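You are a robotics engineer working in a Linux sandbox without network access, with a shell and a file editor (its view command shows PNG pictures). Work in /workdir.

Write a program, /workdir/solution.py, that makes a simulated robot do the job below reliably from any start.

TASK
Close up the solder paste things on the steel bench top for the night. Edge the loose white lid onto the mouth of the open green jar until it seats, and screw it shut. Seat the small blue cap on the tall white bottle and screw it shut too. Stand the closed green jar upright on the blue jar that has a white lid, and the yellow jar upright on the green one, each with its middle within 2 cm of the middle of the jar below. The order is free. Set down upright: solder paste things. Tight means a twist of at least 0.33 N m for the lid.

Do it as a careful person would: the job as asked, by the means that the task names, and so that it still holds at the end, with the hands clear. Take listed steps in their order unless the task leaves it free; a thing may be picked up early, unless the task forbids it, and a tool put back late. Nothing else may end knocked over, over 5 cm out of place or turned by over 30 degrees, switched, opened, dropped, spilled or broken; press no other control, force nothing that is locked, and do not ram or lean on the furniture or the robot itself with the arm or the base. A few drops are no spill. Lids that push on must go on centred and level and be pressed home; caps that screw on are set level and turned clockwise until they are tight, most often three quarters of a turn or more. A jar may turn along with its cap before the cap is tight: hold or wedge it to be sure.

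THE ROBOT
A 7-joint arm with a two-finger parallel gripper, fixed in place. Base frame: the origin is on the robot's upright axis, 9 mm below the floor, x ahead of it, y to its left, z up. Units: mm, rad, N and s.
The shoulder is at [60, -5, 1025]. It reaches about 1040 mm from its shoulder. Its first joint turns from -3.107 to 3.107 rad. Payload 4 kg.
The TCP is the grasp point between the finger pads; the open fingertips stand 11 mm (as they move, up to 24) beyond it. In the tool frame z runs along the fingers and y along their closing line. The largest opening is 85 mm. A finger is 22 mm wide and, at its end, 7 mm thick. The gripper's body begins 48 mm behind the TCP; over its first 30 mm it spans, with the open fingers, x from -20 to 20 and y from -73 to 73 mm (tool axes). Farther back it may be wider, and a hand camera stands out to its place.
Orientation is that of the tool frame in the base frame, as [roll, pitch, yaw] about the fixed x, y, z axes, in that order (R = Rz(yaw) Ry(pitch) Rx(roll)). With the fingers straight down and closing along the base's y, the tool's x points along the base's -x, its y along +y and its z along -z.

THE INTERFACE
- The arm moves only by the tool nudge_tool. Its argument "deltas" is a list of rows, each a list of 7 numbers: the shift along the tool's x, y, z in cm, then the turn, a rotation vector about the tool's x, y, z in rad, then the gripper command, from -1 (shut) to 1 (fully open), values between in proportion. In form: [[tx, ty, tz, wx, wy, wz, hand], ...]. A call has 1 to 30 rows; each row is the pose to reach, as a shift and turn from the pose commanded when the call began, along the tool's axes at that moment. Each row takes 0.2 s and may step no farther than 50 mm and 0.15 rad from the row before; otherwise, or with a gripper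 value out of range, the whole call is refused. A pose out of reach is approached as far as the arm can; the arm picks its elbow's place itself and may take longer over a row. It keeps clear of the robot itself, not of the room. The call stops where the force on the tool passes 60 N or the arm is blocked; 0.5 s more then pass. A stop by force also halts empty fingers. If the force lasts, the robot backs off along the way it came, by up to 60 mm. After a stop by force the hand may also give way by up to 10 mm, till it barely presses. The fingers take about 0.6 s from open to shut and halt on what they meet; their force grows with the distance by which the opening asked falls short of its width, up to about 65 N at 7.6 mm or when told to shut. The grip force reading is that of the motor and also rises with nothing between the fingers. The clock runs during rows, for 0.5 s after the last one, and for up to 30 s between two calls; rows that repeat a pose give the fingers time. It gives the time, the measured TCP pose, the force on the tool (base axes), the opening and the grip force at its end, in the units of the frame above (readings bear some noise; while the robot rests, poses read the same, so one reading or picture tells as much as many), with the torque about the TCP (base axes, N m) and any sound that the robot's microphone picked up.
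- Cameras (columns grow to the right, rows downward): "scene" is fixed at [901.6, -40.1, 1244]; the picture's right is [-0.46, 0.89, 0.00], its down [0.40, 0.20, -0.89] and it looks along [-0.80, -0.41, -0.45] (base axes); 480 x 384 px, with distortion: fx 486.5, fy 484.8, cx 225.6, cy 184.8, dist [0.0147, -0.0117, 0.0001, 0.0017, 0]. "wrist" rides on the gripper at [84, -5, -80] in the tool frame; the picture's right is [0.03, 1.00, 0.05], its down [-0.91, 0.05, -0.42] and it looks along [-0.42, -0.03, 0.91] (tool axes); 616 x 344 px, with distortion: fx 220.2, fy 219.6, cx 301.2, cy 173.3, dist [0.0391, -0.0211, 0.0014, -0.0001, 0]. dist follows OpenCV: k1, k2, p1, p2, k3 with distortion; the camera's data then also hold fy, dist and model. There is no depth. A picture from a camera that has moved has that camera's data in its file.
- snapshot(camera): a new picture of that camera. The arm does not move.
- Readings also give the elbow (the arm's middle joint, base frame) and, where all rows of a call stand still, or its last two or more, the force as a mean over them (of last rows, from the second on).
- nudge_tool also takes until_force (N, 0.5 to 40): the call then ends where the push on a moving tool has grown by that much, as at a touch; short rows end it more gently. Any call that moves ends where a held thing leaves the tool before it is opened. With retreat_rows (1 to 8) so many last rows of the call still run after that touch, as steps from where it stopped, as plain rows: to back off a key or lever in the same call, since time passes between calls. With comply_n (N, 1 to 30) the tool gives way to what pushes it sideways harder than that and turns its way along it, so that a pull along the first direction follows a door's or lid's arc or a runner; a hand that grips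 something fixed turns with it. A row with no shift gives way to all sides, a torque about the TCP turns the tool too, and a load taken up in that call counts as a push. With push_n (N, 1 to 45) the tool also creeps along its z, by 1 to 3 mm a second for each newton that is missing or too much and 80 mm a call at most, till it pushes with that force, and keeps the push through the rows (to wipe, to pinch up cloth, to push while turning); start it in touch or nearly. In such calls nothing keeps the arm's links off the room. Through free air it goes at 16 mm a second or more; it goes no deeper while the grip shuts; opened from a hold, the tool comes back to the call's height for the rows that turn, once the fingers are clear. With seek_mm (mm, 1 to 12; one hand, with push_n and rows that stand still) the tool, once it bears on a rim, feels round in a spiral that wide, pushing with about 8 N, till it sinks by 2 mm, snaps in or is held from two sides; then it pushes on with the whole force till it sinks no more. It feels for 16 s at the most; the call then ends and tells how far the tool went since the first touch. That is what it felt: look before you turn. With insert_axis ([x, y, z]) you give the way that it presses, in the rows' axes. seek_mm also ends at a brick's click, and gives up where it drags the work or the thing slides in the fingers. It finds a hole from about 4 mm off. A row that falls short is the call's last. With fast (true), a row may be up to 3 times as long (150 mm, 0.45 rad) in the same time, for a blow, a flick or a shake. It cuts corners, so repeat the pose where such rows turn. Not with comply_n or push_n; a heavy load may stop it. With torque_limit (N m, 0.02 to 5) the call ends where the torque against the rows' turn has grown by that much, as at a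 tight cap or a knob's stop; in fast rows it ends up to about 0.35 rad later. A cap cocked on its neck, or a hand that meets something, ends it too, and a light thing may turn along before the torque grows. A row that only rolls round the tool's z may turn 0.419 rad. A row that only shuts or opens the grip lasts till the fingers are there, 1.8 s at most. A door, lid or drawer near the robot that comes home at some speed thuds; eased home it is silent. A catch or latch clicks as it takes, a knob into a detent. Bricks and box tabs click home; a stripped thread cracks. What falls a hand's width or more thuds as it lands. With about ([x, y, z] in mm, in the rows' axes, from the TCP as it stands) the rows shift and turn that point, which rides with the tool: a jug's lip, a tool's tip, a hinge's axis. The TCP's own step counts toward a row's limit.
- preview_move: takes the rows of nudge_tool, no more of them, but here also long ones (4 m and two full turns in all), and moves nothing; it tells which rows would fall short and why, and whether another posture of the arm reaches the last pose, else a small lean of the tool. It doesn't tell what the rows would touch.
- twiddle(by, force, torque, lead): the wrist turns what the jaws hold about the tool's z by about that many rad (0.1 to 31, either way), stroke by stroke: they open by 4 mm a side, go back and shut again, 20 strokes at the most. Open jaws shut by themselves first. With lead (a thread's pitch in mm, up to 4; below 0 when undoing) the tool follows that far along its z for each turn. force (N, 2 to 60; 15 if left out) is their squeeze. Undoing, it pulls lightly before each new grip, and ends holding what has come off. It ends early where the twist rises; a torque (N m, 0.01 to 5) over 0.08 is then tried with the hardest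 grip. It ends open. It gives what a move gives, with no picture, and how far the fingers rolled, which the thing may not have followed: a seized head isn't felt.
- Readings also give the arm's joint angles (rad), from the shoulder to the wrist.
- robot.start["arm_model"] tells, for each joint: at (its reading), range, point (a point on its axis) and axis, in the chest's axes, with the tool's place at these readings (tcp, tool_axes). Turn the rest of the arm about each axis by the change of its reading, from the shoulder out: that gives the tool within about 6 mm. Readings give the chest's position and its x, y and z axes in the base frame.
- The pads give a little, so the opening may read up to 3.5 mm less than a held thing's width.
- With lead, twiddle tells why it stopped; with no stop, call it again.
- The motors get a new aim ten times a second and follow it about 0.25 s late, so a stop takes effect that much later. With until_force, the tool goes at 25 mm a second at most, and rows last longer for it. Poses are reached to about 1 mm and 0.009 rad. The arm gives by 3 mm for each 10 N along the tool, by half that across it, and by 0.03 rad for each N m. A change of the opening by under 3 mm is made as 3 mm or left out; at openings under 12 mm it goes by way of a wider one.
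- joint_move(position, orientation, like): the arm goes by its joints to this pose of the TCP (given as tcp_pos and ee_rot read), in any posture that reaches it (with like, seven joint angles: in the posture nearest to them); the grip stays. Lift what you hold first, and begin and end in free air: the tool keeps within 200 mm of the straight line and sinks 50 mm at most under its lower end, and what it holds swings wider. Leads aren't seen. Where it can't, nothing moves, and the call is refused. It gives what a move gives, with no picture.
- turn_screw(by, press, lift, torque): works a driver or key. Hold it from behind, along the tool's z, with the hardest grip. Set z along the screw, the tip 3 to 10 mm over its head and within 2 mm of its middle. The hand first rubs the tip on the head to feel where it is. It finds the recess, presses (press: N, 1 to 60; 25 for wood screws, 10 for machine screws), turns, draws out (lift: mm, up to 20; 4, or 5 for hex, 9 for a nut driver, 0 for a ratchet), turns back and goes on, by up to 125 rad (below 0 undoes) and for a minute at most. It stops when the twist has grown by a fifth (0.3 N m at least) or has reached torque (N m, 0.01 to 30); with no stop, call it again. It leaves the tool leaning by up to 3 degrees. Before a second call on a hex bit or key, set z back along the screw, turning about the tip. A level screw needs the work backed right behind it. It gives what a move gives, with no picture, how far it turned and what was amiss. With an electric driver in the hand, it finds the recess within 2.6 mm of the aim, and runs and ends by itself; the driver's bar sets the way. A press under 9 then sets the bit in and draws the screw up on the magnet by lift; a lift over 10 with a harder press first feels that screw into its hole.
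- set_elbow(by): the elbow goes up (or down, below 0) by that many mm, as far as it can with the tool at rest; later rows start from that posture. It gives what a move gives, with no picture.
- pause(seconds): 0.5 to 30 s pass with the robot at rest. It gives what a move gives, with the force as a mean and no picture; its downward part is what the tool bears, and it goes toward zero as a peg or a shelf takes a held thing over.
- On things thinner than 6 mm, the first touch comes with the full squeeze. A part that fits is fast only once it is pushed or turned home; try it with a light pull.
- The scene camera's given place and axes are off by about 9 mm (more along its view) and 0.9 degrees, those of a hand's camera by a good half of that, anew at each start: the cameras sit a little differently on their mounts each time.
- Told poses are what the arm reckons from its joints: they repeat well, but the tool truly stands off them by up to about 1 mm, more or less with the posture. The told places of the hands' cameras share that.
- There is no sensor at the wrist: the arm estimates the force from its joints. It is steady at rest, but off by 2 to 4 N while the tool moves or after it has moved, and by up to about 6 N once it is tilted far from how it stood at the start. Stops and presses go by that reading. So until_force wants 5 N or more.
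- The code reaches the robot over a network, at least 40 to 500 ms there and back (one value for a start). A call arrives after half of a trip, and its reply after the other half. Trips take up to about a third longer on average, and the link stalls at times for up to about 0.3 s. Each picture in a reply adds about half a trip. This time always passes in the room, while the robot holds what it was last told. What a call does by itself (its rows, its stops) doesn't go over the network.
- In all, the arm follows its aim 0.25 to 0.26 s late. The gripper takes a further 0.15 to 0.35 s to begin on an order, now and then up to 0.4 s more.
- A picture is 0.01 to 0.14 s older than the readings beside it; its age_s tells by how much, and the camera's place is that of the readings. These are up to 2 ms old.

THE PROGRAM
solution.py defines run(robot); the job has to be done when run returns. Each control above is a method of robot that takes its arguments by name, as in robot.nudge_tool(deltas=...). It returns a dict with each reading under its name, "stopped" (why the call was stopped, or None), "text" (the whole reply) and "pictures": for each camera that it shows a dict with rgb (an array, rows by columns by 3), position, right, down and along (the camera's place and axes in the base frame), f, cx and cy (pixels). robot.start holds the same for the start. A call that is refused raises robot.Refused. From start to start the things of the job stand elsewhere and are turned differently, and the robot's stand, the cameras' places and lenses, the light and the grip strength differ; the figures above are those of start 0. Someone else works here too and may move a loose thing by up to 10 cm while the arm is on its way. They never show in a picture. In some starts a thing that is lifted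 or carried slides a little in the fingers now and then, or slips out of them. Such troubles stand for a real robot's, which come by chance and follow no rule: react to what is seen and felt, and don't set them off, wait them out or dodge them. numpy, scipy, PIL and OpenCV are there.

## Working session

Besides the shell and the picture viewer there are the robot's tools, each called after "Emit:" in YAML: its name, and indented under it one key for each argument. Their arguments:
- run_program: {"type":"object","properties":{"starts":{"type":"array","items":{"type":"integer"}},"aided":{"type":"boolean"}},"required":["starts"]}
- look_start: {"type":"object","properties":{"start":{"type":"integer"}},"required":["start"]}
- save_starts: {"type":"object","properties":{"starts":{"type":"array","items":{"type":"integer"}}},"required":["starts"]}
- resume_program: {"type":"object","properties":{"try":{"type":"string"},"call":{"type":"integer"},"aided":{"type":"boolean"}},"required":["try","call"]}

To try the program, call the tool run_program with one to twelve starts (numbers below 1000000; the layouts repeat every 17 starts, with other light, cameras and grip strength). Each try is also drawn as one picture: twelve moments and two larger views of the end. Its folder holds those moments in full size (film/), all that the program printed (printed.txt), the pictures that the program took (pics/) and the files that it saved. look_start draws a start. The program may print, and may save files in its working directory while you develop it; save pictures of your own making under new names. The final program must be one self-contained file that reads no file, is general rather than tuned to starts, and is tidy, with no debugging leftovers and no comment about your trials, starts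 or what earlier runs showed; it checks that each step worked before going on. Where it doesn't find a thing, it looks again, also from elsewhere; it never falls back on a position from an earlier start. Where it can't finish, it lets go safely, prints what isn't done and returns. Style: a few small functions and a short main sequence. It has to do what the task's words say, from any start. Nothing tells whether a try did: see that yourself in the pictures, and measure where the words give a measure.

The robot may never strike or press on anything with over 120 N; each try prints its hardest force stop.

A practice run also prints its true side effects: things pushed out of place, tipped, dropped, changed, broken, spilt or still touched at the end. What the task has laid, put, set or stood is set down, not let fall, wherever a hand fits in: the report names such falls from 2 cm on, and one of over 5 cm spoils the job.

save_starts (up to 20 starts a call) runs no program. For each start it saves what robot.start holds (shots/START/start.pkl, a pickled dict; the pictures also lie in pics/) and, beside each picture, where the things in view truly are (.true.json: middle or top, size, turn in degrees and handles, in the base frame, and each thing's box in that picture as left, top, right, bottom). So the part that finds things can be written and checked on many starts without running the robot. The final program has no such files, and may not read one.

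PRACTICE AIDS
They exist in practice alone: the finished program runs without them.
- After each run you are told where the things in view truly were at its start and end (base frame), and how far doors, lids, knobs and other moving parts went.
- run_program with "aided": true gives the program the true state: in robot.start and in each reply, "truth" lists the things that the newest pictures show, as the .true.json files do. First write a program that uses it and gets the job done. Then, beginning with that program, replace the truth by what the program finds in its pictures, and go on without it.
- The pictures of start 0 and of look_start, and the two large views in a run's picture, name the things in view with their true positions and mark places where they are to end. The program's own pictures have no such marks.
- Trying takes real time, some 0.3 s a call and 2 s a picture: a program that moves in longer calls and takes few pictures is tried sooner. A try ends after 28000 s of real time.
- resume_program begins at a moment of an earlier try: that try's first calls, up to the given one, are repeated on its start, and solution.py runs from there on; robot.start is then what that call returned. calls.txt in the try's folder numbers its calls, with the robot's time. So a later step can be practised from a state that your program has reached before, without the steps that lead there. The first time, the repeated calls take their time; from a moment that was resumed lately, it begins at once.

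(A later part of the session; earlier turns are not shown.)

```bash
cd /workdir && sed -n 1,420p solution.py
```

```text
"""Cap the bottle, close the green jar, and stack the green and yellow jars on the blue one.

A pose is (x, y, z, yaw, tilt, lean). At zero angles the fingers point down and the camera is on
the side away from the robot; tilt tips the hand sideways, lean tips it about the closing line.
"""
import itertools

import cv2
import numpy as np
from scipy.optimize import least_squares
from scipy.spatial import cKDTree
from scipy.spatial.transform import Rotation

SHOULDER = np.array([60., -5., 1025.])
UPPER_ARM, FOREARM, HAND_LENGTH, PALM = 421, 314, 310, 48
FOLDED, STRETCHED = 275, 720   # how near to the shoulder the wrist may come, and how far from it
FINGERS_DOWN = Rotation.from_euler('x', np.pi)
FINGER = np.array([[13, 38, 14], [13, 53, 14], [-13, 38, 14], [22, 78, -40], [22, 35, -48], [-22, 10, -48]])
UP = np.array([0., 0., 1.])
CIRCLE = np.array([[np.cos(a), np.sin(a), 0] for a in np.arange(48) * np.pi / 24])
YAWS = np.linspace(-2.75, 2.75, 45)
LEANS = np.linspace(-.6, .6, 9)
QUARTER_TURN = (.56, -1.01)   # leans that keep the hand and its camera off the bench
NOMINAL_BENCH = 792           # all sizes scale with the bench's height
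MARGIN = 25                   # room wanted around the hand
CRAMPED = 150                 # the cost of a pose from which another way is sought
STROKE = 1.5                  # turn between two grips on a lid or cap
WRING = .42                   # turn under the palm; small, as a jar below may turn along
PUSHES = (30, 30, 30, 30, 35, 40, 45, 45, 55, 55, 55, 55, 55, 55)
TIGHT = .33                   # the twist asked for
SURELY_TIGHT, AMPLE = .42, .55

# Height, radius of the top, radius of the body, the grips as (radius, depth) with the surest first, and the
# colours of some circles on the thing, as (radius, depth under the top, colour, percentage that shows it).
SHAPES = {
    'yellow jar': (75, 27.6, 33, [(32, 40)], [(18, 0, 'white', 75), (33, 22, 'yellow', 12)]),
    'blue jar': (75, 27.6, 33, [(32, 40)], [(18, 0, 'white', 75), (33, 22, 'blue', 12)]),
    'green jar': (75, 27.6, 33, [(32, 40)], [(18, 0, 'white', 75), (33, 22, 'green', 12)]),
    'open jar': (71.5, 23.5, 33, [(32, 37), (24.6, 12)], [(22, 6, 'green', 75)]),
    'bottle': (200, 15.5, 46, [(16.7, 18)], [(36, 45, 'white', 75), (18, 24, 'blue', 12)]),
    'capped bottle': (204, 19.8, 46, [(19.8, 18)], [(12, 0, 'blue', 75), (36, 49, 'white', 75)]),
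    'cap': (21.8, 19.8, 20, [(19.8, 18)], [(12, 0, 'blue', 75)]),
    'lid': (14.8, 27.6, 28, [(27.6, 11.5)], [(18, 0, 'white', 75)]),
}
SEAT_DEPTH = {'lid': 8, 'cap': 15}
FIRM_REACH = {'lid': 560, 'cap': 700}   # farther out, the arm yields too much for the push that is needed
CLOSED = {'open jar': 'green jar', 'bottle': 'capped bottle'}


class Trouble(Exception):
    """A step did not work out, and may be tried again."""


class Surprise(Trouble):
    """Something is not where it was thought to be, which calls for a look all round."""


class DeadEnd(Trouble):
    """Trying again will not help."""


class Thing:
    """A round thing; foot is the point that it stands on, and axis the way from its bottom to its top."""

    def __init__(self, name, bench):
        self.scale, self.foot, self.axis = bench / NOMINAL_BENCH, bench * UP, UP
        self.in_doubt, self.twist = False, 0
        self.become(name)

    def become(self, name):
        self.name, (*sizes, grips, self.colours) = name, SHAPES[name]
        self.height, self.radius, self.girth = self.scale * np.array(sizes)
        self.grips = self.scale * np.array(grips)
        self.waist, self.grip_depth = self.grips[0]

    @property
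    def grip_height(self):
        return self.height - self.grip_depth + fingertip(2 * self.waist)

    @property
    def top(self):
        return self.foot + self.height * UP

    @property
    def middle_height(self):
        return self.height / 2 if abs(self.axis[2]) > .5 else self.girth


# ---------------------------------------------------------------- seeing

class View:
    """A wrist picture in logarithmic, white-balanced tones, and its projection."""

    def __init__(self, picture, pose, mount):
        self.picture, self.tool = picture, axes(pose)
        self.lens = np.array([[picture['f'], 0, picture['cx']], [0, picture['fy'], picture['cy']], [0, 0, 1]])
        rgb = np.float32(picture['rgb'])
        maps = cv2.initUndistortRectifyMap(self.lens, np.array(picture['dist']), None, self.lens,
                                           rgb.shape[1::-1], cv2.CV_32F)
        tone = np.log(cv2.remap(rgb, *maps, cv2.INTER_CUBIC, borderMode=cv2.BORDER_REPLICATE).clip(0) + 25)
        self.tone = tone - np.median(tone - tone.mean(2, keepdims=True), (0, 1)) - np.median(tone)
        self.edges = edge_field(self.tone, 2.5)
        self.remount(mount)
        self.clear = np.ones(rgb.shape[:2], np.uint8)
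        for side in (-1, 1):
            outline = self.pixel(pose[:3] + self.tool.apply(FINGER * [1, side, 1]))
            cv2.fillConvexPoly(self.clear, cv2.convexHull(np.int32(outline)), 0)

    def remount(self, mount):
        """Correct the camera's told place by a shift and a turn in the tool's axes."""
        turn = Rotation.from_rotvec(self.tool.apply(mount[3:]))
        self.eye = np.float32(self.picture['position'] + self.tool.apply(mount[:3]))
        self.matrix = np.float32(self.lens @ turn.apply([self.picture[k] for k in ('right', 'down', 'along')]))

    def pixel(self, points):
        ray = (points - self.eye) @ self.matrix.T
        return np.float32(ray[..., :2] / np.maximum(ray[..., 2:], .01))

    def sample(self, image, points):
        return cv2.remap(image, self.pixel(points), None, cv2.INTER_LINEAR)

    def rings(self, middle, reach, step, radii):
        """For each radius, how much of a circle shows around each place of a level grid about middle."""
        border = int(max(radii) / step) + 3
        cells = round(reach / step) + border
        plane = self.matrix @ np.c_[[step, 0, 0], [0, step, 0], middle - self.eye - cells * step * (1 - UP)]
        warp = dict(M=plane, dsize=(2 * cells + 1,) * 2, flags=cv2.WARP_INVERSE_MAP | cv2.INTER_CUBIC)
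        tone = cv2.warpPerspective(self.tone, borderMode=cv2.BORDER_REPLICATE, **warp)
        cos, sin = cv2.split(edge_field(tone, step)) * cv2.warpPerspective(self.clear, **warp)
        y, x = step * (np.indices((2 * border + 1,) * 2) - border)
        kernels = [np.exp(2j * np.arctan2(y, x) - ((np.hypot(x, y) - r) / step) ** 2) for r in radii]
        scores = [(cv2.filter2D(cos, -1, k.real) + cv2.filter2D(sin, -1, k.imag)) / abs(k).sum() for k in kernels]
        return np.float32(scores)[:, border:-border, border:-border]


def edge_field(tone, step):
    """Cosine and sine of twice the edge's angle at each pixel, fading where it is faint or beside a stronger one."""
    gx, gy = (cv2.Sobel(tone, -1, *order, scale=1 / 8) for order in ((1, 0), (0, 1)))
    xx, yy, xy = (cv2.transform(a, np.ones((1, 3))) for a in (gx * gx, gy * gy, gx * gy))
    contrast = cv2.dilate(xx + yy, None, iterations=int(1.7 / step)) + 4e-5 * step
    return np.dstack([xx - yy, 2 * xy]) / contrast[..., None]


def peak(scores, step):
    """The best score of a grid, its cell, and its offset from the grid's middle."""
    _, score, _, cell = cv2.minMaxLoc(scores)
    return score, cell, step * np.r_[np.subtract(cell, len(scores) // 2), 0]


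def strength(tone, colour):
    """How strongly each tone has the colour."""
    r, g, b = np.moveaxis(tone, -1, 0)
    return {'white': tone.min(-1) - 2 * np.ptp(tone, axis=-1) + .4, 'yellow': np.minimum(r, g) - b,
            'blue': np.minimum(b - r, 3 * (b - g)), 'green': np.minimum(g - r, 2 * (g - b))}[colour]


def shows_colour(views, top, scale, radius, depth, colour, share):
    """Whether a circle on a thing with this top has the colour in over a third of the views."""
    depths = depth + np.arange(-6, 7, 2) * (depth > 0)
    points = top + scale * (radius * CIRCLE - depths[:, None, None] * UP)
    strengths = []
    for view in views:
        in_view = view.sample(view.clear, points).all(0)
        if in_view.mean() > .6:
            around = strength(view.sample(view.tone, points[:, in_view]), colour).max(0)
            strengths.append(np.percentile(around, 100 - share))
    return bool(strengths) and np.percentile(strengths, 65) > .06


def search(views, thing, bench, others):
    """Score, foot and axis of the likeliest place for the thing to stand on the bench, clear of the others."""
    middle, step = np.r_[SHOULDER[:2], bench + thing.height], 2.5
    scores = [cv2.dilate(view.rings(middle, 850, step, [thing.radius])[0], None) for view in views]
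    scores = cv2.blur(np.sort(scores, axis=0)[-4:].mean(0), (3, 3))
    while scores.max() > .55:
        score, cell, offset = peak(scores, step)
        cv2.circle(scores, cell, 14, 0, -1)
        top = middle + offset
        if (all(distance(top, other.top) > other.girth + 10 for other in others)
                and all(shows_colour(views, top, thing.scale, *circle) for circle in thing.colours)):
            return score, top - thing.height * UP, UP
    return 0, None, None


def outline_fit(view, thing, middles, axis):
    """How well the picture's edges follow the thing's outline, with its middle at each of these places."""
    side = [(along * thing.height, thing.radius if along > .2 else thing.girth, 0) for along in np.linspace(-.5, .5, 7)]
    arc, end = CIRCLE[4:24:4, [2, 0, 1]], [thing.height / 2, 0, 0]
    corners = [*side, *(end + thing.radius * arc), *np.multiply(side, [1, -1, 1])[::-1], *-(end + thing.girth * arc)]
    rays = middles - view.eye
    across = np.cross(axis, rays) / np.linalg.norm(np.cross(axis, rays), axis=1, keepdims=True)
    frames = np.stack([axis + 0 * rays, across, np.sign(rays @ axis)[:, None] * np.cross(axis, across)], 1)
    points = np.float32([*corners, side[0]] @ frames + middles[:, None])
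    pieces = np.diff(view.pixel(points) @ [1, 1j])
    edges = view.sample(view.edges, (points[:, 1:] + points[:, :-1]) / 2) @ [1, -1j]
    return -(edges * pieces ** 2 / (abs(pieces) + .01)).real.sum(1) / abs(pieces).sum(1)


def search_fallen(views, thing, bench, columns):
    """Score, foot and axis of the likeliest place for the thing to lie on its side, or a jar upside down."""
    feet = np.r_[thing.foot[:2], bench] + 4 * np.dstack(np.meshgrid(*[range(-90, 91)] * 2, 0))
    tints = [strength(view.sample(view.tone, feet + thing.girth * UP), thing.colours[-1][2]) for view in views]
    feet = feet[cv2.dilate(np.sort(tints, axis=0)[-4], None, iterations=int(thing.girth / 4)) > .15]
    for column in columns:
        feet = feet[distance(feet, column) > column[3] + 10]
    best, ways = (0, None, None), CIRCLE if thing.name in SEAT_DEPTH else (*CIRCLE, -UP)
    for axis in ways if len(feet) else ():
        middles = feet + (thing.height / 2 if axis[2] else thing.girth) * UP
        scores = np.sort([outline_fit(view, thing, middles, axis) for view in views], axis=0)[-4:].mean(0)
        if scores.max() > max(best[0], .6):
            best = scores.max(), feet[scores.argmax()], axis
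    return best


def pinpoint(view, thing, reach=18):
    """The middle of the thing's top rim, or None if that isn't within reach of where it is expected."""
    step = .4
    scores = view.rings(thing.top, reach, step, thing.radius + np.arange(-2.8, 3.3, step))
    _, (column, row), offset = peak((scores.clip(0) ** 4).sum(0), step)
    return thing.top + offset if scores[:, row, column].max() > .28 else None


def rim_rise(view, top, radius):
    """How far above top the rim of a held thing is; in doubt, the lesser distance."""
    view.clear[:] = 1   # the fingers don't hide what is between them
    rises = np.arange(-24, 25)
    scores = [view.rings(top + rise * UP, 1, 1, [radius - 1, radius, radius + 1]).max() for rise in rises]
    return rises[np.argmax(scores - .002 * abs(rises))]


def edge_points(views):
    """Points in space on the edges that each view shares with the views before and after it."""
    features, found = [], []
    for view in views:
        soft = cv2.GaussianBlur(view.tone, (0, 0), 1.2)
        grey = soft.mean(2) + 5
        layers = [grey, 2 * (soft[..., 0] - soft[..., 1]), *np.gradient(4 * grey)]
        features.append(np.dstack(layers) * view.clear[..., None])
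    depths = 1 / np.linspace(1 / 140, 1 / 900, 200, dtype=np.float32)
    for i in range(1, len(views) - 1):
        edges = cv2.Canny(*(np.int16(100 * features[i][..., k]) for k in (3, 2)), 6, 10, L2gradient=True)
        pixels = np.argwhere(edges * cv2.erode(views[i].clear, None, iterations=2))
        rows, columns = pixels[::1 + len(pixels) // 30000].T
        wanted = features[i][rows, columns, None]
        rays = np.float32(np.c_[columns, rows, np.ones(len(rows))]) @ np.linalg.inv(views[i].matrix).T
        points = views[i].eye + rays[:, None] * depths[:, None]
        misfit = sum(np.linalg.norm(views[j].sample(features[j], points) - wanted, axis=2) for j in (i - 1, i + 1))
        misfit /= .1 + np.linalg.norm(wanted[..., 2:], axis=2)
        best = misfit.argmin(1)
        rival = np.where(abs(np.arange(len(depths)) - best[:, None]) > 4, misfit, np.inf).min(1)
        sure = misfit.min(1) < np.minimum(1, rival / 1.5)
        found.append(points[sure, best[sure]])
    return np.vstack(found)


def furniture(views, things, bench):
    """What stands on the bench besides the things, as columns (x, y, top, radius)."""
    points = edge_points(views)
    points = points[(points[:, 2] > bench + 15) & (distance(points, SHOULDER) < 900)]
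    for thing in things:
        points = points[(distance(points, thing.top) > thing.girth + 18) | (points[:, 2] > thing.top[2] + 30)]
    points = points[cKDTree(points).query(points, 7)[0][:, -1] < 10]
    cells = np.unique(np.round(points[:, :2] / 8), axis=0) * 8
    around = cKDTree(points[:, :2]).query_ball_point(cells, 40)
    columns = [[*cell, points[near, 2].max(), 0] for cell, near in zip(cells, around) if len(near) > 25]
    return np.reshape(columns, (-1, 4))


def fit_mount(views, thing):
    """Fit the camera's error on its mount to views of a thing of known height; returns it and the misfits."""
    marks = [(view, pinpoint(view, thing)) for view in views]
    marks = [(view, view.pixel(top)) for view, top in marks if top is not None]
    usual = np.array([4, 4, 6, .008, .008, .008])

    def misfit(guess):
        for view, _ in marks:
            view.remount(usual * guess[:6])
        top = thing.top + [*guess[6:], 0]
        return np.r_[np.ravel([view.pixel(top) - pixel for view, pixel in marks]), .2 * guess[:6]]

    def slope(guess):
        return np.array([misfit(guess + .1 * e) - misfit(guess - .1 * e) for e in np.eye(8)]).T / .2

    fit = least_squares(misfit, np.zeros(8), slope, loss='soft_l1', f_scale=.5)
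    for view in views:
        view.remount(usual * fit.x[:6])
    return usual * fit.x[:6], np.abs(fit.fun[:-6]).reshape(-1, 2).max(1)


# ---------------------------------------------------------------- moving

def distance(a, b):
    """Distance seen from above."""
    return np.hypot(a[..., 0] - b[..., 0], a[..., 1] - b[..., 1])


def length(route):
    """Length of a way through poses, with turns counted at the camera's radius."""
    return np.linalg.norm(np.diff(route, axis=0) * [1, 1, 1, 100, 100, 100], axis=1).sum()


def bearing(point):
    return np.arctan2(point[..., 1] - SHOULDER[1], point[..., 0] - SHOULDER[0])


def axes(pose):
    angles = np.stack([bearing(pose) + pose[..., 3], pose[..., 4], pose[..., 5]], -1)
    return Rotation.from_euler('ZXY', angles) * FINGERS_DOWN


def shifted(pose, shift):
    """The pose moved along the tool's own axes, without turning."""
    moved = np.array(pose, float)
    moved[..., :3] += axes(pose).apply(shift)
    moved[..., 3] -= bearing(moved) - bearing(pose)
    return moved


def raised(pose, height):
    return pose + np.r_[height * UP, 0, 0, 0]


def fan(place, yaws=YAWS, lean=0):
    """Poses at one place, turned all ways."""
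    return np.array([[*place, yaw, 0, lean] for yaw in yaws])


def athwart(thing, foot, yaws, lean):
    """Poses that hold a fallen thing with its middle between the fingertips."""
    poses = fan(foot + max(thing.middle_height, 16) * UP, yaws, lean)
    return shifted(poses, (8 - fingertip(2 * thing.girth)) * UP)


def endways(thing, pose):
    """Whether the fingers in this pose close on the thing's ends."""
    return abs(axes(pose).apply([0, 1, 0]) @ thing.axis) > .7


def fingertip(width):
    """How far the fingertips stand beyond the TCP at this opening."""
    return np.interp(width, [0, 32, 60, 85], [24, 23, 19, 11])


def hand_discs(width):
    """The outline of the hand and its camera, as discs (x, y, z, radius) in the tool's axes."""
    discs = [(0, 0, -PALM, 45), (0, 0, -120, 45), (0, 0, -200, 50), (0, 0, -280, 55),
             (-40, 0, -95, 24), (80, 0, -60, 28)]
    for side in (-1, 1):
        discs += [(0, side * (width / 2 + 2), fingertip(width), 12), (0, side * (width / 2 + 14), -15, 18),
                  (0, side * 50, -55, 22), (62, side * 25, -150, 28)]
    return discs


def overreach(poses):
    """Roughly by how many mm each pose is out of reach, bends the wrist too far, or would flip it over."""
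    along = axes(poses).apply(UP)
    wrist = poses[:, :3] - HAND_LENGTH * along - SHOULDER
    span = np.linalg.norm(wrist, axis=1)
    sag = np.arccos(np.clip((span ** 2 + FOREARM ** 2 - UPPER_ARM ** 2) / (2 * span * FOREARM), -1, 1))
    bend = np.arccos((wrist * along).sum(1) / span) - sag
    slope = np.arcsin(wrist[:, 2] / span) - sag
    outward = (wrist * along)[:, :2].sum(1) / np.hypot(wrist[:, 0], wrist[:, 1])
    droop = outward * np.sin(slope) - along[:, 2] * np.cos(slope)
    return np.max([span - STRETCHED, FOLDED - span, 200 * (bend - 2), 100 * (.15 - droop)], axis=0).clip(0)


class Arm:
    """The robot's controls, in poses."""

    def __init__(self, robot):
        self.robot, self.reading, self.opening = robot, robot.start, 85

    @property
    def pose(self):
        place = np.array(self.reading['tcp_pos'], float)
        heading, tilt, lean = (Rotation.from_euler('xyz', self.reading['ee_rot']) * FINGERS_DOWN).as_euler('ZXY')
        return np.r_[place, (heading - bearing(place) + np.pi) % (2 * np.pi) - np.pi, tilt, lean]

    def nudge(self, rows, **options):
        """Run rows of shifts (mm) and turns in the tool's axes; returns why they stopped, if they did."""
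        deltas = np.c_[np.multiply(rows, [.1, .1, .1, 1, 1, 1]), np.full(len(rows), self.opening / 42.5 - 1)]
        self.reading = self.robot.nudge_tool(deltas=deltas.tolist(), **options)
        return self.reading['stopped']

    def rest(self):
        self.reading = self.robot.pause(seconds=.5)
        return self.reading

    def grip(self, opening):
        self.opening = min(opening, 85)
        self.nudge(np.zeros((1, 6)))

    def press(self, force):
        """Push down with this force, giving way to all sides."""
        self.nudge(np.zeros((8, 6)), push_n=force, comply_n=1)

    def move(self, goal, **options):
        """Go straight to the pose; returns why the arm stopped short, if it did."""
        for _ in range(4):
            start = self.pose
            count = int(np.linalg.norm((goal - start)[:3]) / 30 + abs(goal - start)[3:].sum() / .14) + 1
            path, into_tool = np.linspace(start, goal, count + 1)[1:31], axes(start).inv()
            rows = np.c_[into_tool.apply(path[:, :3] - start[:3]), (into_tool * axes(path)).as_rotvec()]
            if self.nudge(rows, **options) or count <= 30:
                break
        return self.reading['stopped']

    def settle(self, goal):
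        """Correct what is left of the way to the pose."""
        for _ in range(3):
            if np.any(abs(self.pose - goal) > [.6, .6, 1, .03, .01, .01]):
                self.move(goal)
        if np.linalg.norm((self.pose - goal)[:3]) > 4:
            raise Surprise('the hand did not get to its place')

    def swing(self, goal):
        """Go to the pose by the joints, so that the elbow ends up on top."""
        posture = [float(bearing(goal)), 0, 0, 1.5, 0, 1.2, float(goal[3])]
        try:
            self.reading = self.robot.joint_move(position=goal[:3].tolist(), like=posture,
```

```bash
cd /workdir && sed -n 420,1000p solution.py
```

```text
            self.reading = self.robot.joint_move(position=goal[:3].tolist(), like=posture,
                                                 orientation=axes(goal).as_euler('xyz').tolist())
        except self.robot.Refused:
            self.move(goal)


# ---------------------------------------------------------------- getting about the bench

class Scout(Arm):
    """The arm, with what it knows of the bench."""

    def __init__(self, robot):
        super().__init__(robot)
        self.things, self.columns = [], np.zeros((0, 4))
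        self.bench, self.ground = None, None   # its height, and places amid the things that are sure to be on it
        self.held, self.hold, self.span = None, None, 0   # the load, the pose in which it was taken, and its width
        self.mount, self.sides = np.zeros(6), itertools.cycle((1, -1))
        self.survey_height = min(self.pose[2] + 20, 1220)
        self.camera = axes(self.pose).inv().apply(robot.start['pictures']['wrist']['position'] - self.pose[:3])

    def look(self):
        return View(self.robot.snapshot(camera='wrist')['pictures']['wrist'], self.pose, self.mount)

    def on_bench(self, thing):
        return thing.foot[2] < self.bench + 5

    def obstacles(self, *ignored):
        """Columns (x, y, top, radius) for the furniture and the things."""
        things = [thing for thing in self.things if thing not in (self.held, *ignored)]
        return np.array([*self.columns, *([*thing.top, thing.radius] for thing in things),
                         *([*(thing.top - 15 * UP), thing.girth] for thing in things)]).reshape(-1, 4)

    def risk(self, poses, width, *ignored):
        """A cost for each pose that grows as the hand or its load gets near anything, or out of reach."""
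        columns, tool, discs = self.obstacles(*ignored), axes(poses), hand_discs(min(width, 85))
        columns = columns[distance(columns, poses.mean(0)) < np.ptp(poses[:, :2], axis=0).sum() + 300]
        if self.held and self.held not in ignored:
            discs.append((*axes(self.hold).inv().apply(-self.held.grip_height * UP), self.held.girth))
        cost = 100 * overreach(poses)
        for *offset, radius in discs:
            middle = poses[:, :3] + tool.apply(offset) - np.outer(radius * abs(poses[:, 5]), UP)
            beside = distance(middle[:, None], columns) - radius - columns[:, 3]
            gap = np.maximum(beside, middle[:, 2:] - columns[:, 2]).min(1, initial=MARGIN)
            cost += (MARGIN - gap) ** 2
        return cost

    def route(self, goal):
        """The shortest way to the pose that keeps clear: up, across, perhaps nearer the robot, and down."""
        ends, routes = np.array([self.pose, goal]), []
        inward = (SHOULDER - ends[:, :3])[:, :2] / distance(ends, SHOULDER)[:, None]
        heights = np.linspace(ends[:, 2].min(), self.survey_height, 9)
        for height, *pulls in itertools.product(heights, (0, 50, 120), (0, 50, 120)):
            vias = np.c_[ends[:, :2] + inward * np.c_[pulls], np.maximum(ends[:, 2], height), ends[:, 3:]]
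            routes.append(np.array([ends[0], *vias, goal]))
        best, lowest = None, np.inf
        for route in sorted(routes, key=length):
            if length(route) < lowest:
                legs = [np.linspace(*leg, int(length(leg) / 15) + 2)[1:] for leg in zip(route, route[1:])]
                cost = length(route) + self.risk(np.vstack(legs), self.reading['grip_width']).sum()
                best, lowest = (route, cost) if cost < lowest else (best, lowest)
        return best

    def travel(self, goal):
        """Go to the pose round the obstacles, ready to stop at a touch on the way down."""
        route = self.route(goal)
        for before, pose in zip(route, route[1:]):
            guard = {'until_force': 12} if pose[2] < before[2] - 5 else {}
            stopped = length([before, pose]) > 0 and self.move(pose, **guard)
            self.check_grip()
            if stopped:
                raise Surprise('the hand met something on its way')

    def check_grip(self):
        """If the load has gone, expect it upright on whatever is under the hand."""
        load, width = self.held, self.reading['grip_width']
        if load and not (self.reading['grasp_force'] > 4 and self.span - 6 < width < 2 * load.girth + 6):
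            levels = [thing.top[2] - SEAT_DEPTH.get(load.name, 0) / 2 for thing in self.things
                      if thing is not load and distance(thing.top, self.pose) < thing.radius]
            load.foot, load.axis = np.r_[self.pose[:2], max([self.bench, *levels])], UP
            self.held, load.in_doubt = None, True
            raise Trouble(f'the {load.name} is not in the fingers')

    def sweep(self):
        """Views of the bench from a zigzag arc around the robot, with the hand the other way round each time."""
        side, views = next(self.sides), []
        angles = np.radians(np.arange(-120, 25, 8) + 8 * side)
        places = SHOULDER[:2] + np.resize([400, 460], (len(angles), 1)) * np.c_[np.cos(angles), np.sin(angles)]
        poses = [np.r_[place, self.survey_height, side * 1.57, -side * .45, 0] for place in places]
        if distance(self.pose, poses[0]) > distance(self.pose, poses[-1]):
            poses.reverse()
        if self.things:
            self.travel(min(poses, key=lambda pose: distance(pose, self.pose)))
        self.swing(poses[0])
        for pose in poses:
            self.move(pose)
            self.rest()
            views.append(self.look())
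        return views

    def find_all(self, views):
        """Bring the places of the things up to date, as far as the views show them; returns those found."""
        found = []
        for thing in self.things:
            sightings = [search(views, thing, self.bench, found)]
            if thing.in_doubt and sightings[0][0] < .85:
                sightings.append(search_fallen(views, thing, self.bench, self.obstacles(thing)))
            score, *place = max(sightings, key=lambda sighting: sighting[0])
            if score:
                thing.foot, thing.axis = place
                found.append(thing)
        return found

    def identify(self, views, bench):
        """Find the six things and the furniture on a bench of this height."""
        self.bench = bench
        self.things = [Thing(name, bench) for name in ('yellow jar', 'blue jar', 'open jar', 'bottle', 'cap', 'lid')]
        self.things = self.find_all(views)
        self.columns = furniture(views, self.things, bench)
        if len(self.things) < 6:
            raise Trouble(f'only these were found: {[thing.name for thing in self.things]}')
        self.ground = np.random.default_rng(0).dirichlet([.5] * 6, 300) @ [thing.foot for thing in self.things]

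    def touch(self, thing, place, depth, leans=(0,)):
        """Bring the shut fingertips down on the thing at this place, or at most this deep under it."""
        poses = shifted(np.vstack([fan(place, lean=lean) for lean in leans]), -fingertip(0) * UP)
        cost = self.risk(poses, 0, thing) + abs(poses[:, 3] - self.pose[3]) + 200 * abs(poses[:, 5])
        self.grip(0)
        self.travel(raised(poses[cost.argmin()], 26))
        self.move(raised(poses[cost.argmin()], -depth), until_force=6)

    def feel_top(self, thing, depth):
        """The height at which the fingers touch the thing's middle, down to this depth under its top."""
        self.touch(thing, thing.top, depth)
        top = self.pose[2] - fingertip(0)
        self.move(raised(self.pose, 26))
        self.grip(85)
        return top

    def calibrate(self, jar, far_views):
        """Feel the height of the jar, and true up the camera on it."""
        views = [self.look_down_on(jar)]
        for yaws in (YAWS[32:41], YAWS[18:27], YAWS[4:13]):
            poses = fan(jar.top + 50 * UP, yaws)
            self.travel(poses[np.argmin(self.risk(poses, 85) + abs(yaws - yaws.mean()))])
            views.append(self.look())
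        top = pinpoint(views[0], jar, 25)
        if top is None:
            raise Trouble(f'the {jar.name} is not where it was seen')
        jar.foot[:2] = top[:2]
        jar.foot[2] = self.feel_top(jar, 30) - jar.height
        for _ in range(3):
            mount, misfit = fit_mount(views + far_views, jar)
        if sum(misfit < 1) < 7 or misfit[:4].max() > 1.5:
            raise Trouble(f'the views of the {jar.name} do not agree')
        self.mount = mount

    def look_down_on(self, thing):
        """A view with the camera straight above the thing."""
        poses = [fan(thing.top + height * UP, YAWS[2:-2], lean) for height in (135, 175, 215) for lean in (0, -.3, -.6)]
        poses = shifted(np.vstack(poses), -self.camera - self.mount[:3])
        cost = poses[:, 2] + 10 * abs(poses[:, 3] - self.pose[3]) + 500 * abs(poses[:, 5])
        self.travel(poses[np.argmin(cost + self.risk(poses, self.reading['grip_width']))])
        self.rest()
        return self.look()

    def locate(self, thing):
        """Bring the thing's place up to date by looking down on it."""
        for _ in range(3):
            view = self.look_down_on(thing)
            top = pinpoint(view, thing)
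            if top is None or not shows_colour([view], top, thing.scale, *thing.colours[0]):
                break
            correction, thing.foot[:2] = distance(top, thing.top), top[:2]
            if correction < 8:
                return
        thing.in_doubt = True
        raise Surprise(f'the {thing.name} is not standing where it was')


# ---------------------------------------------------------------- handling

class Worker(Scout):
    """The arm at work."""

    def access(self, thing, poses, width, gap):
        """The risk of each pose for gripping the thing, and of coming at it from this gap."""
        return sum(self.risk(stage, width + 20, thing) for stage in (poses, shifted(poses, -gap * UP)))

    def best_hold(self, thing, foot, lean):
        """Cost and pose of the best way to hold the thing while it stands at foot."""
        poses = fan(foot + (thing.grip_height + 6 * abs(lean)) * UP, lean=lean)
        cost = self.access(thing, poses, 2 * thing.waist, thing.grip_depth + 20)
        cost += 3 * abs(YAWS - self.pose[3]) + 10 * np.cos(YAWS) + 50 * abs(lean)
        return cost.min(), poses[cost.argmin()]

    def best_turn(self, place, turn, width, *ignored):
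        """Cost and first pose of the best way to turn the hand this far clockwise at this place."""
        poses = fan(place)
        cost = self.risk(poses, width, *ignored) + 10 * (1 + np.cos(YAWS)) + 100 * overreach(raised(poses, 30))
        count = round(turn / (YAWS[1] - YAWS[0]))
        worst = np.lib.stride_tricks.sliding_window_view(cost, count + 1).max(1)
        return worst.min(), poses[worst.argmin() + count]

    def best_stroke(self, vessel, foot, closure):
        """Cost and first pose of the best stroke for screwing the closure on the vessel at foot."""
        place = foot + (vessel.height - SEAT_DEPTH[closure.name] * vessel.scale + closure.grip_height) * UP
        cost, pose = self.best_turn(place, STROKE, 2 * closure.waist + 20, vessel, closure)
        return cost + 3 * max(distance(foot, SHOULDER) - FIRM_REACH[closure.name], 0), pose

    def best_catch(self, thing, foot):
        """Cost and pose of the best way to take a thing that lies at foot: by its sides, or a cap by its ends."""
        poses = np.vstack([athwart(thing, foot, YAWS, lean) for lean in LEANS[:-1]])
        skew = abs(axes(poses).apply([0, 1, 0]) @ thing.axis)
        poses = poses[(skew < .07) | (skew > .997) & (thing.name in SEAT_DEPTH)]
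        cost = self.access(thing, poses, 2 * thing.girth + 10, 80) + 50 * abs(poses[:, 5])
        return cost.min(), poses[cost.argmin()]

    def best_tipping(self, thing, foot):
        """Cost and yaw of the best way to tip a thing that lies at foot; the wrist is best swung sideways."""
        cost = sum(self.access(thing, athwart(thing, foot, YAWS, lean), 65, 80) for lean in (0, *QUARTER_TURN))
        cost += 100 * np.cos(YAWS) ** 2
        return cost.min(), YAWS[cost.argmin()]

    def room(self, thing, feet):
        """The gap between the thing and its nearest neighbour, were it at each of these places."""
        columns = self.obstacles(thing)
        return (distance(feet[..., None, :], columns) - columns[:, 3]).min(-1) - thing.girth

    def free_spot(self, thing, plan):
        """A near place on the bench with room for the thing and for the plan."""
        here = np.r_[thing.foot[:2], self.bench]
        spots = here + np.linspace(0, 1, len(self.ground))[:, None] * (self.ground - here)
        cost = (40 - self.room(thing, spots)).clip(0) ** 2 + .1 * distance(spots, thing.foot)
        return spots[np.argmin(cost + [plan(spot)[0] for spot in spots])]

    def approach(self, pose, width, gap):
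        """Open the fingers for a thing of this width, and go to this gap before the pose."""
        self.grip(width + 20)
        self.travel(shifted(pose, -gap * UP))
        self.settle(shifted(pose, -gap * UP))

    def grasp(self, thing, pose, width):
        """Go on to the pose, grip the thing and lift it."""
        if self.move(pose, until_force=8):
            raise Surprise(f'the hand met something on its way to the {thing.name}')
        self.settle(pose)
        self.grip(width - 7)
        self.held, self.hold, self.span = thing, pose, min(width, 2 * thing.waist)
        self.check_grip()
        self.move(raised(pose, 25))
        self.check_grip()

    def line_up(self, thing, destination, leans=LEANS):
        """Bring the fingers over the thing, with a lean that also suits its destination; returns the hold."""
        self.locate(thing)
        ends = (thing.foot, destination)
        for grip in thing.grips:
            thing.waist, thing.grip_depth = grip
            lean = min(leans, key=lambda lean: sum(self.best_hold(thing, foot, lean)[0] for foot in ends))
            cost, pose = self.best_hold(thing, thing.foot, lean)
            if cost < CRAMPED:
                break
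        self.approach(pose, 2 * thing.waist, thing.grip_depth + 20)
        if self.on_bench(thing) and pinpoint(self.look(), thing, 3) is None:
            thing.in_doubt = True
            raise Surprise(f'the {thing.name} is not standing under the hand')
        return pose

    def pick(self, thing, destination, leans=LEANS):
        self.grasp(thing, self.line_up(thing, destination, leans), 2 * thing.waist)

    def lower(self, pose, clearance):
        """Lower the load from this far above the pose till it bears."""
        self.settle(raised(pose, clearance))
        touched = self.move(raised(pose, -28), until_force=8)
        self.check_grip()
        if not touched:
            raise Surprise(f'there is nothing under the {self.held.name}')

    def proud(self, pose):
        """How far the load stands above its place for this pose, also if it has slid in the fingers."""
        top = self.pose[:3] + (self.held.height - self.held.grip_height) * UP
        return self.pose[2] - pose[2] + rim_rise(self.look(), top, self.held.radius)

    def set_down(self, foot):
        """Stand the load at foot, and let go once it bears there."""
        pose = self.best_hold(self.held, foot, self.hold[5])[1]
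        self.travel(raised(pose, 25))
        self.lower(pose, 25)
        if self.pose[2] > pose[2] + 5 and self.proud(pose) > 8:
            raise Surprise(f'something is in the way of the {self.held.name}')
        self.held.foot = np.array(foot)
        self.let_go()

    def let_go(self):
        """Open the fingers, draw them clear, and bring the elbow back on top."""
        depth, self.held = self.held.grip_depth if self.held else PALM, None
        self.grip(self.reading['grip_width'] + 20)
        self.move(shifted(self.pose, -(depth + 25) * UP))
        self.grip(85)
        self.reading = self.robot.set_elbow(by=400)

    def turn_over(self, thing, pose, spot, yaw, lean):
        """Take a fallen thing in this pose, and lay it on the spot with the hand at this yaw and lean."""
        self.approach(pose, 2 * thing.girth + 10, 80)
        self.grasp(thing, pose, thing.height if endways(thing, pose) else 2 * thing.girth)
        middle = thing.foot + thing.middle_height * UP
        axis, offset = axes(pose).inv().apply([thing.axis, middle - pose[:3]])
        thing.axis = axes(np.r_[spot, yaw, 0, lean]).apply(axis)
        goal = athwart(thing, spot, [yaw], lean)[0]
        self.travel(raised(goal, 25))
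        self.lower(goal, 25)
        thing.foot[:2] = shifted(self.pose, offset)[:2]
        self.let_go()

    def roll_clear(self, jar):
        """If the fingers have no room beside a lying jar, roll it out, but not toward the bench's near edge."""
        across = np.cross(jar.axis, UP)
        way = max((across, -across), key=lambda way: self.room(jar, jar.foot + 40 * way))
        goal = jar.foot + 40 * way
        in_line = self.ground[abs(bearing(self.ground) - bearing(goal)) < .2]
        safe = self.room(jar, goal) > 0 and any(distance(in_line, SHOULDER) < distance(goal, SHOULDER))
        if safe and self.best_catch(jar, jar.foot)[0] > max(1400, 1.3 * self.best_catch(jar, goal)[0]):
            self.touch(jar, jar.foot + 2 * jar.girth * UP - 17 * way, 10, LEANS)
            self.move(raised(self.pose, -3))
            self.move(self.pose + np.r_[80 * way - 2 * UP, 0, 0, 0], until_force=25)
            self.move(raised(self.pose, 40))
            raise Surprise(f'the {jar.name} had to be rolled clear')

    def stand_up(self, thing):
        """Carry a fallen thing to a roomy spot, and tip it upright there by quarter turns."""
        if thing.name not in SEAT_DEPTH:
            self.roll_clear(thing)
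        spot = self.free_spot(thing, lambda foot: self.best_tipping(thing, foot))
        pose, yaw = self.best_catch(thing, thing.foot)[1], self.best_tipping(thing, spot)[1]
        self.turn_over(thing, pose, spot, yaw - endways(thing, pose) * np.copysign(np.pi / 2, yaw), pose[5])
        while thing.axis[2] < .5:
            toward_camera = axes(np.r_[spot, yaw, 0, 0]).inv().apply(thing.axis)[0] > 0
            before, after = QUARTER_TURN if toward_camera else QUARTER_TURN[::-1]
            self.turn_over(thing, athwart(thing, thing.foot, [yaw], before)[0], spot, yaw, after)

    def seat(self, vessel):
        """Edge the held closure about on the vessel's mouth till it sinks on; returns the pose there."""
        self.locate(vessel)
        depth = SEAT_DEPTH[self.held.name] * vessel.scale
        pose, clearance = self.best_stroke(vessel, vessel.foot, self.held)[1], depth + 15
        self.travel(raised(pose, clearance))
        untried = pose[:3] + np.vstack([radius * CIRCLE for radius in np.arange(0, 6, .25)])
        for _ in range(30):
            self.lower(np.r_[untried[0], pose[3:]], clearance)
            if self.proud(pose) < depth / 2:
                return np.r_[self.pose[:2], pose[2:]]
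            untried, clearance = untried[distance(untried, self.pose) > .8], self.pose[2] - pose[2] + 5
        raise Trouble(f'the {self.held.name} did not seat')

    def turn_back(self, seated):
        """Ease off, open the fingers, and turn the hand back to where the closure seated."""
        self.press(8)
        pose = np.r_[self.pose[:2], seated[2:]]
        self.grip(2 * self.held.waist + 14)
        self.move(raised(pose, 4))
        self.settle(pose)

    def clamp(self, push):
        """Grip a held closure hard, and push its vessel onto the bench so that it stands the twist."""
        if self.held:
            self.grip(0)
            self.check_grip()
        self.press(push)

    def stroke(self, turn):
        """Turn the closure under a light push; returns how far it sank."""
        self.clamp(22)
        level = self.pose[2]
        self.nudge(np.outer(np.arange(1, 9) / 8, [0, 0, 0, 0, 0, turn]), push_n=22, torque_limit=.6)
        return level - self.pose[2]

    def tighten(self, turn):
        """Turn this far under a growing push, or till the twist is ample or something gives; returns the twist."""
        idle, level, twists = np.mean([self.rest()['torque'][2] for _ in range(5)]), self.pose[2], [0, 0]
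        step = turn / len(PUSHES)
        self.clamp(PUSHES[0])
        for push in PUSHES:
            if push <= 45:
                stopped = self.nudge([[0, 0, 0, 0, 0, step]] * 2, push_n=push)
            else:
                stopped = self.nudge([[0, 0, min((push - self.reading['force'][2]) / 3, 3), 0, 0, step]])
            twists = sorted([*twists, self.reading['torque'][2] - idle])[-3:]
            if stopped or np.mean(twists) > AMPLE or self.pose[2] < level - 4:
                break
        return np.mean(twists)

    def screw(self, seated):
        """Screw the held closure down from the pose where it seated; returns the twist reached."""
        sunk, twist = 0, 0
        for _ in range(3):
            self.turn_back(seated)
            sunk += self.stroke(STROKE)
        if sunk < 1:
            self.stroke(-STROKE)
            raise Trouble(f'the {self.held.name} did not take the thread')
        for _ in range(3):
            if twist < SURELY_TIGHT:
                self.turn_back(seated)
                twist = max(twist, self.tighten(STROKE))
        self.press(8)
        return twist

    def wring(self, jar):
        """Tighten the jar's lid with the palm, which passes on more push than the pads; returns the twist."""
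        cost, pose = self.best_turn(jar.top - PALM * UP, WRING, 85, jar)
        if cost > 400:
            raise DeadEnd(f'there is no room for the open hand round the {jar.name}')
        self.approach(pose, 85, 75)
        if not self.move(raised(pose, -10), until_force=8) or self.pose[2] > pose[2] + 6:
            raise Surprise(f'the palm did not come to rest on the {jar.name}')
        twist = self.tighten(WRING)
        self.press(8)
        jar.foot[:2] = self.pose[:2]
        self.let_go()
        return twist


# ---------------------------------------------------------------- the job

def take_stock(worker):
    """Find the bench's height, the things and the furniture."""
    views = worker.sweep()
    heights = np.arange(.88, 1.13, .0125) * NOMINAL_BENCH
    worker.identify(views, max(heights, key=lambda z: search(views, Thing('yellow jar', z), z, [])[0]))
    jar = min(worker.things[:2], key=lambda jar: distance(jar.foot, SHOULDER))
    worker.calibrate(jar, views)
    worker.identify(views, jar.top[2] / (1 + SHAPES[jar.name][0] / NOMINAL_BENCH))


def make_room(worker, thing, plan):
    """Move the thing if the plan for it is too cramped or too far off where it stands."""
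    if plan(thing.foot)[0] > CRAMPED:
        spot = worker.free_spot(thing, plan)
        worker.pick(thing, spot)
        worker.set_down(spot)


def close(worker, vessel, closure):
    """Seat the closure on the vessel and screw it tight."""
    if worker.on_bench(closure):
        worker.locate(vessel)
        make_room(worker, vessel, lambda foot: worker.best_stroke(vessel, foot, closure))
        make_room(worker, closure, lambda foot: worker.best_hold(closure, foot, 0))
    worker.pick(closure, vessel.top, leans=[0])
    vessel.twist = worker.screw(worker.seat(vessel))
    vessel.foot[:2] = worker.pose[:2]
    vessel.become(CLOSED[vessel.name])
    worker.things.remove(closure)
    worker.let_go()
    print(f'The {closure.name} is screwed on with about {vessel.twist:.2f} N m.')


def retighten(worker, jar):
    """Tighten the lid of a stacked jar, which turns along less easily there than on the steel."""
    worker.locate(jar)
    jar.twist = max(jar.twist, worker.wring(jar))
    print(f'The lid is tightened to about {jar.twist:.2f} N m.')


def stack(worker, upper, lower):
    """Stand one jar on another; from then on the two count as one thing."""
    worker.pick(upper, lower.top)
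    worker.locate(lower)
    worker.set_down(lower.top)
    worker.locate(upper)
    offset = distance(upper.top, lower.top)
    if offset > 10:
        raise Trouble(f'the {upper.name} stands {offset:.0f} mm off the middle')
    worker.things.remove(lower)
    upper.foot[2], upper.height = worker.bench, upper.height + lower.height
    print(f'The {upper.name} stands on the {lower.name}, {offset:.0f} mm off its middle.')


def free_hand(worker):
    """Put down whatever is held: on a free spot if one can be reached, else on what is below."""
    for _ in range(3):
        if not worker.held:
            break
        spot = worker.free_spot(worker.held, lambda foot: worker.best_hold(worker.held, foot, worker.hold[5]))
        try:
            worker.move(raised(worker.pose, 30))
            return worker.set_down(spot)
        except Trouble:
            worker.columns = np.vstack([worker.columns, [*spot, 0]])
    if worker.held:
        worker.move(raised(worker.pose, worker.bench - worker.pose[2]), until_force=8)
    worker.let_go()


def look_around(worker, things):
    """Look all over the bench till those of the things that are in doubt are found."""
    for _ in range(2):
        found = worker.find_all(worker.sweep())
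        missing = [thing.name for thing in things if thing.in_doubt and thing not in found]
        if not missing:
            return
    raise DeadEnd(f'the {missing[0]} is nowhere to be seen')


def put_right(worker, thing):
    """See that a thing that may have fallen is upright; a lid or cap that feels hollow is not."""
    if thing.axis[2] < .5:
        worker.stand_up(thing)
    worker.line_up(thing, thing.foot)
    if thing.name in SEAT_DEPTH and worker.on_bench(thing):
        make_room(worker, thing, lambda foot: worker.best_hold(thing, foot, 0))
        if worker.feel_top(thing, 10) < thing.top[2] - 6:
            thing.axis = -UP
            raise Trouble(f'the {thing.name} is upside down')
    thing.in_doubt = False


def attempt(worker, step, *things):
    """Do a step, putting things right and starting over after trouble; says whether it got done."""
    surprised = False
    for _ in range(15):
        try:
            if things and surprised:
                look_around(worker, things)
            for thing in things:
                if thing.in_doubt:
                    put_right(worker, thing)
            step(worker, *things)
            return True
        except (Trouble, worker.robot.Refused) as trouble:
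            print(f'Trouble: {trouble}.')
            free_hand(worker)
            surprised = isinstance(trouble, Surprise)
            if isinstance(trouble, DeadEnd):
                break
    return False


def run(robot):
    worker = Worker(robot)
    cap_tight = lid_tight = on_blue = on_green = False
    if attempt(worker, take_stock):
        yellow, blue, green, bottle, cap, lid = worker.things
        cap_tight = attempt(worker, close, bottle, cap) and bottle.twist >= TIGHT
        on_blue = attempt(worker, close, green, lid) and attempt(worker, stack, green, blue)
        if on_blue and green.twist < AMPLE:
            attempt(worker, retighten, green)
        lid_tight = green.twist >= TIGHT
        on_green = on_blue and attempt(worker, stack, yellow, green)
    worker.move(raised(worker.pose, 50))
    for job, done in (('screwing the bottle tight shut', cap_tight), ('screwing the green jar tight shut', lid_tight),
                      ('standing the green jar on the blue one', on_blue),
                      ('standing the yellow jar on the green one', on_green)):
        if not done:
            print(f'Not done: {job}.')
```

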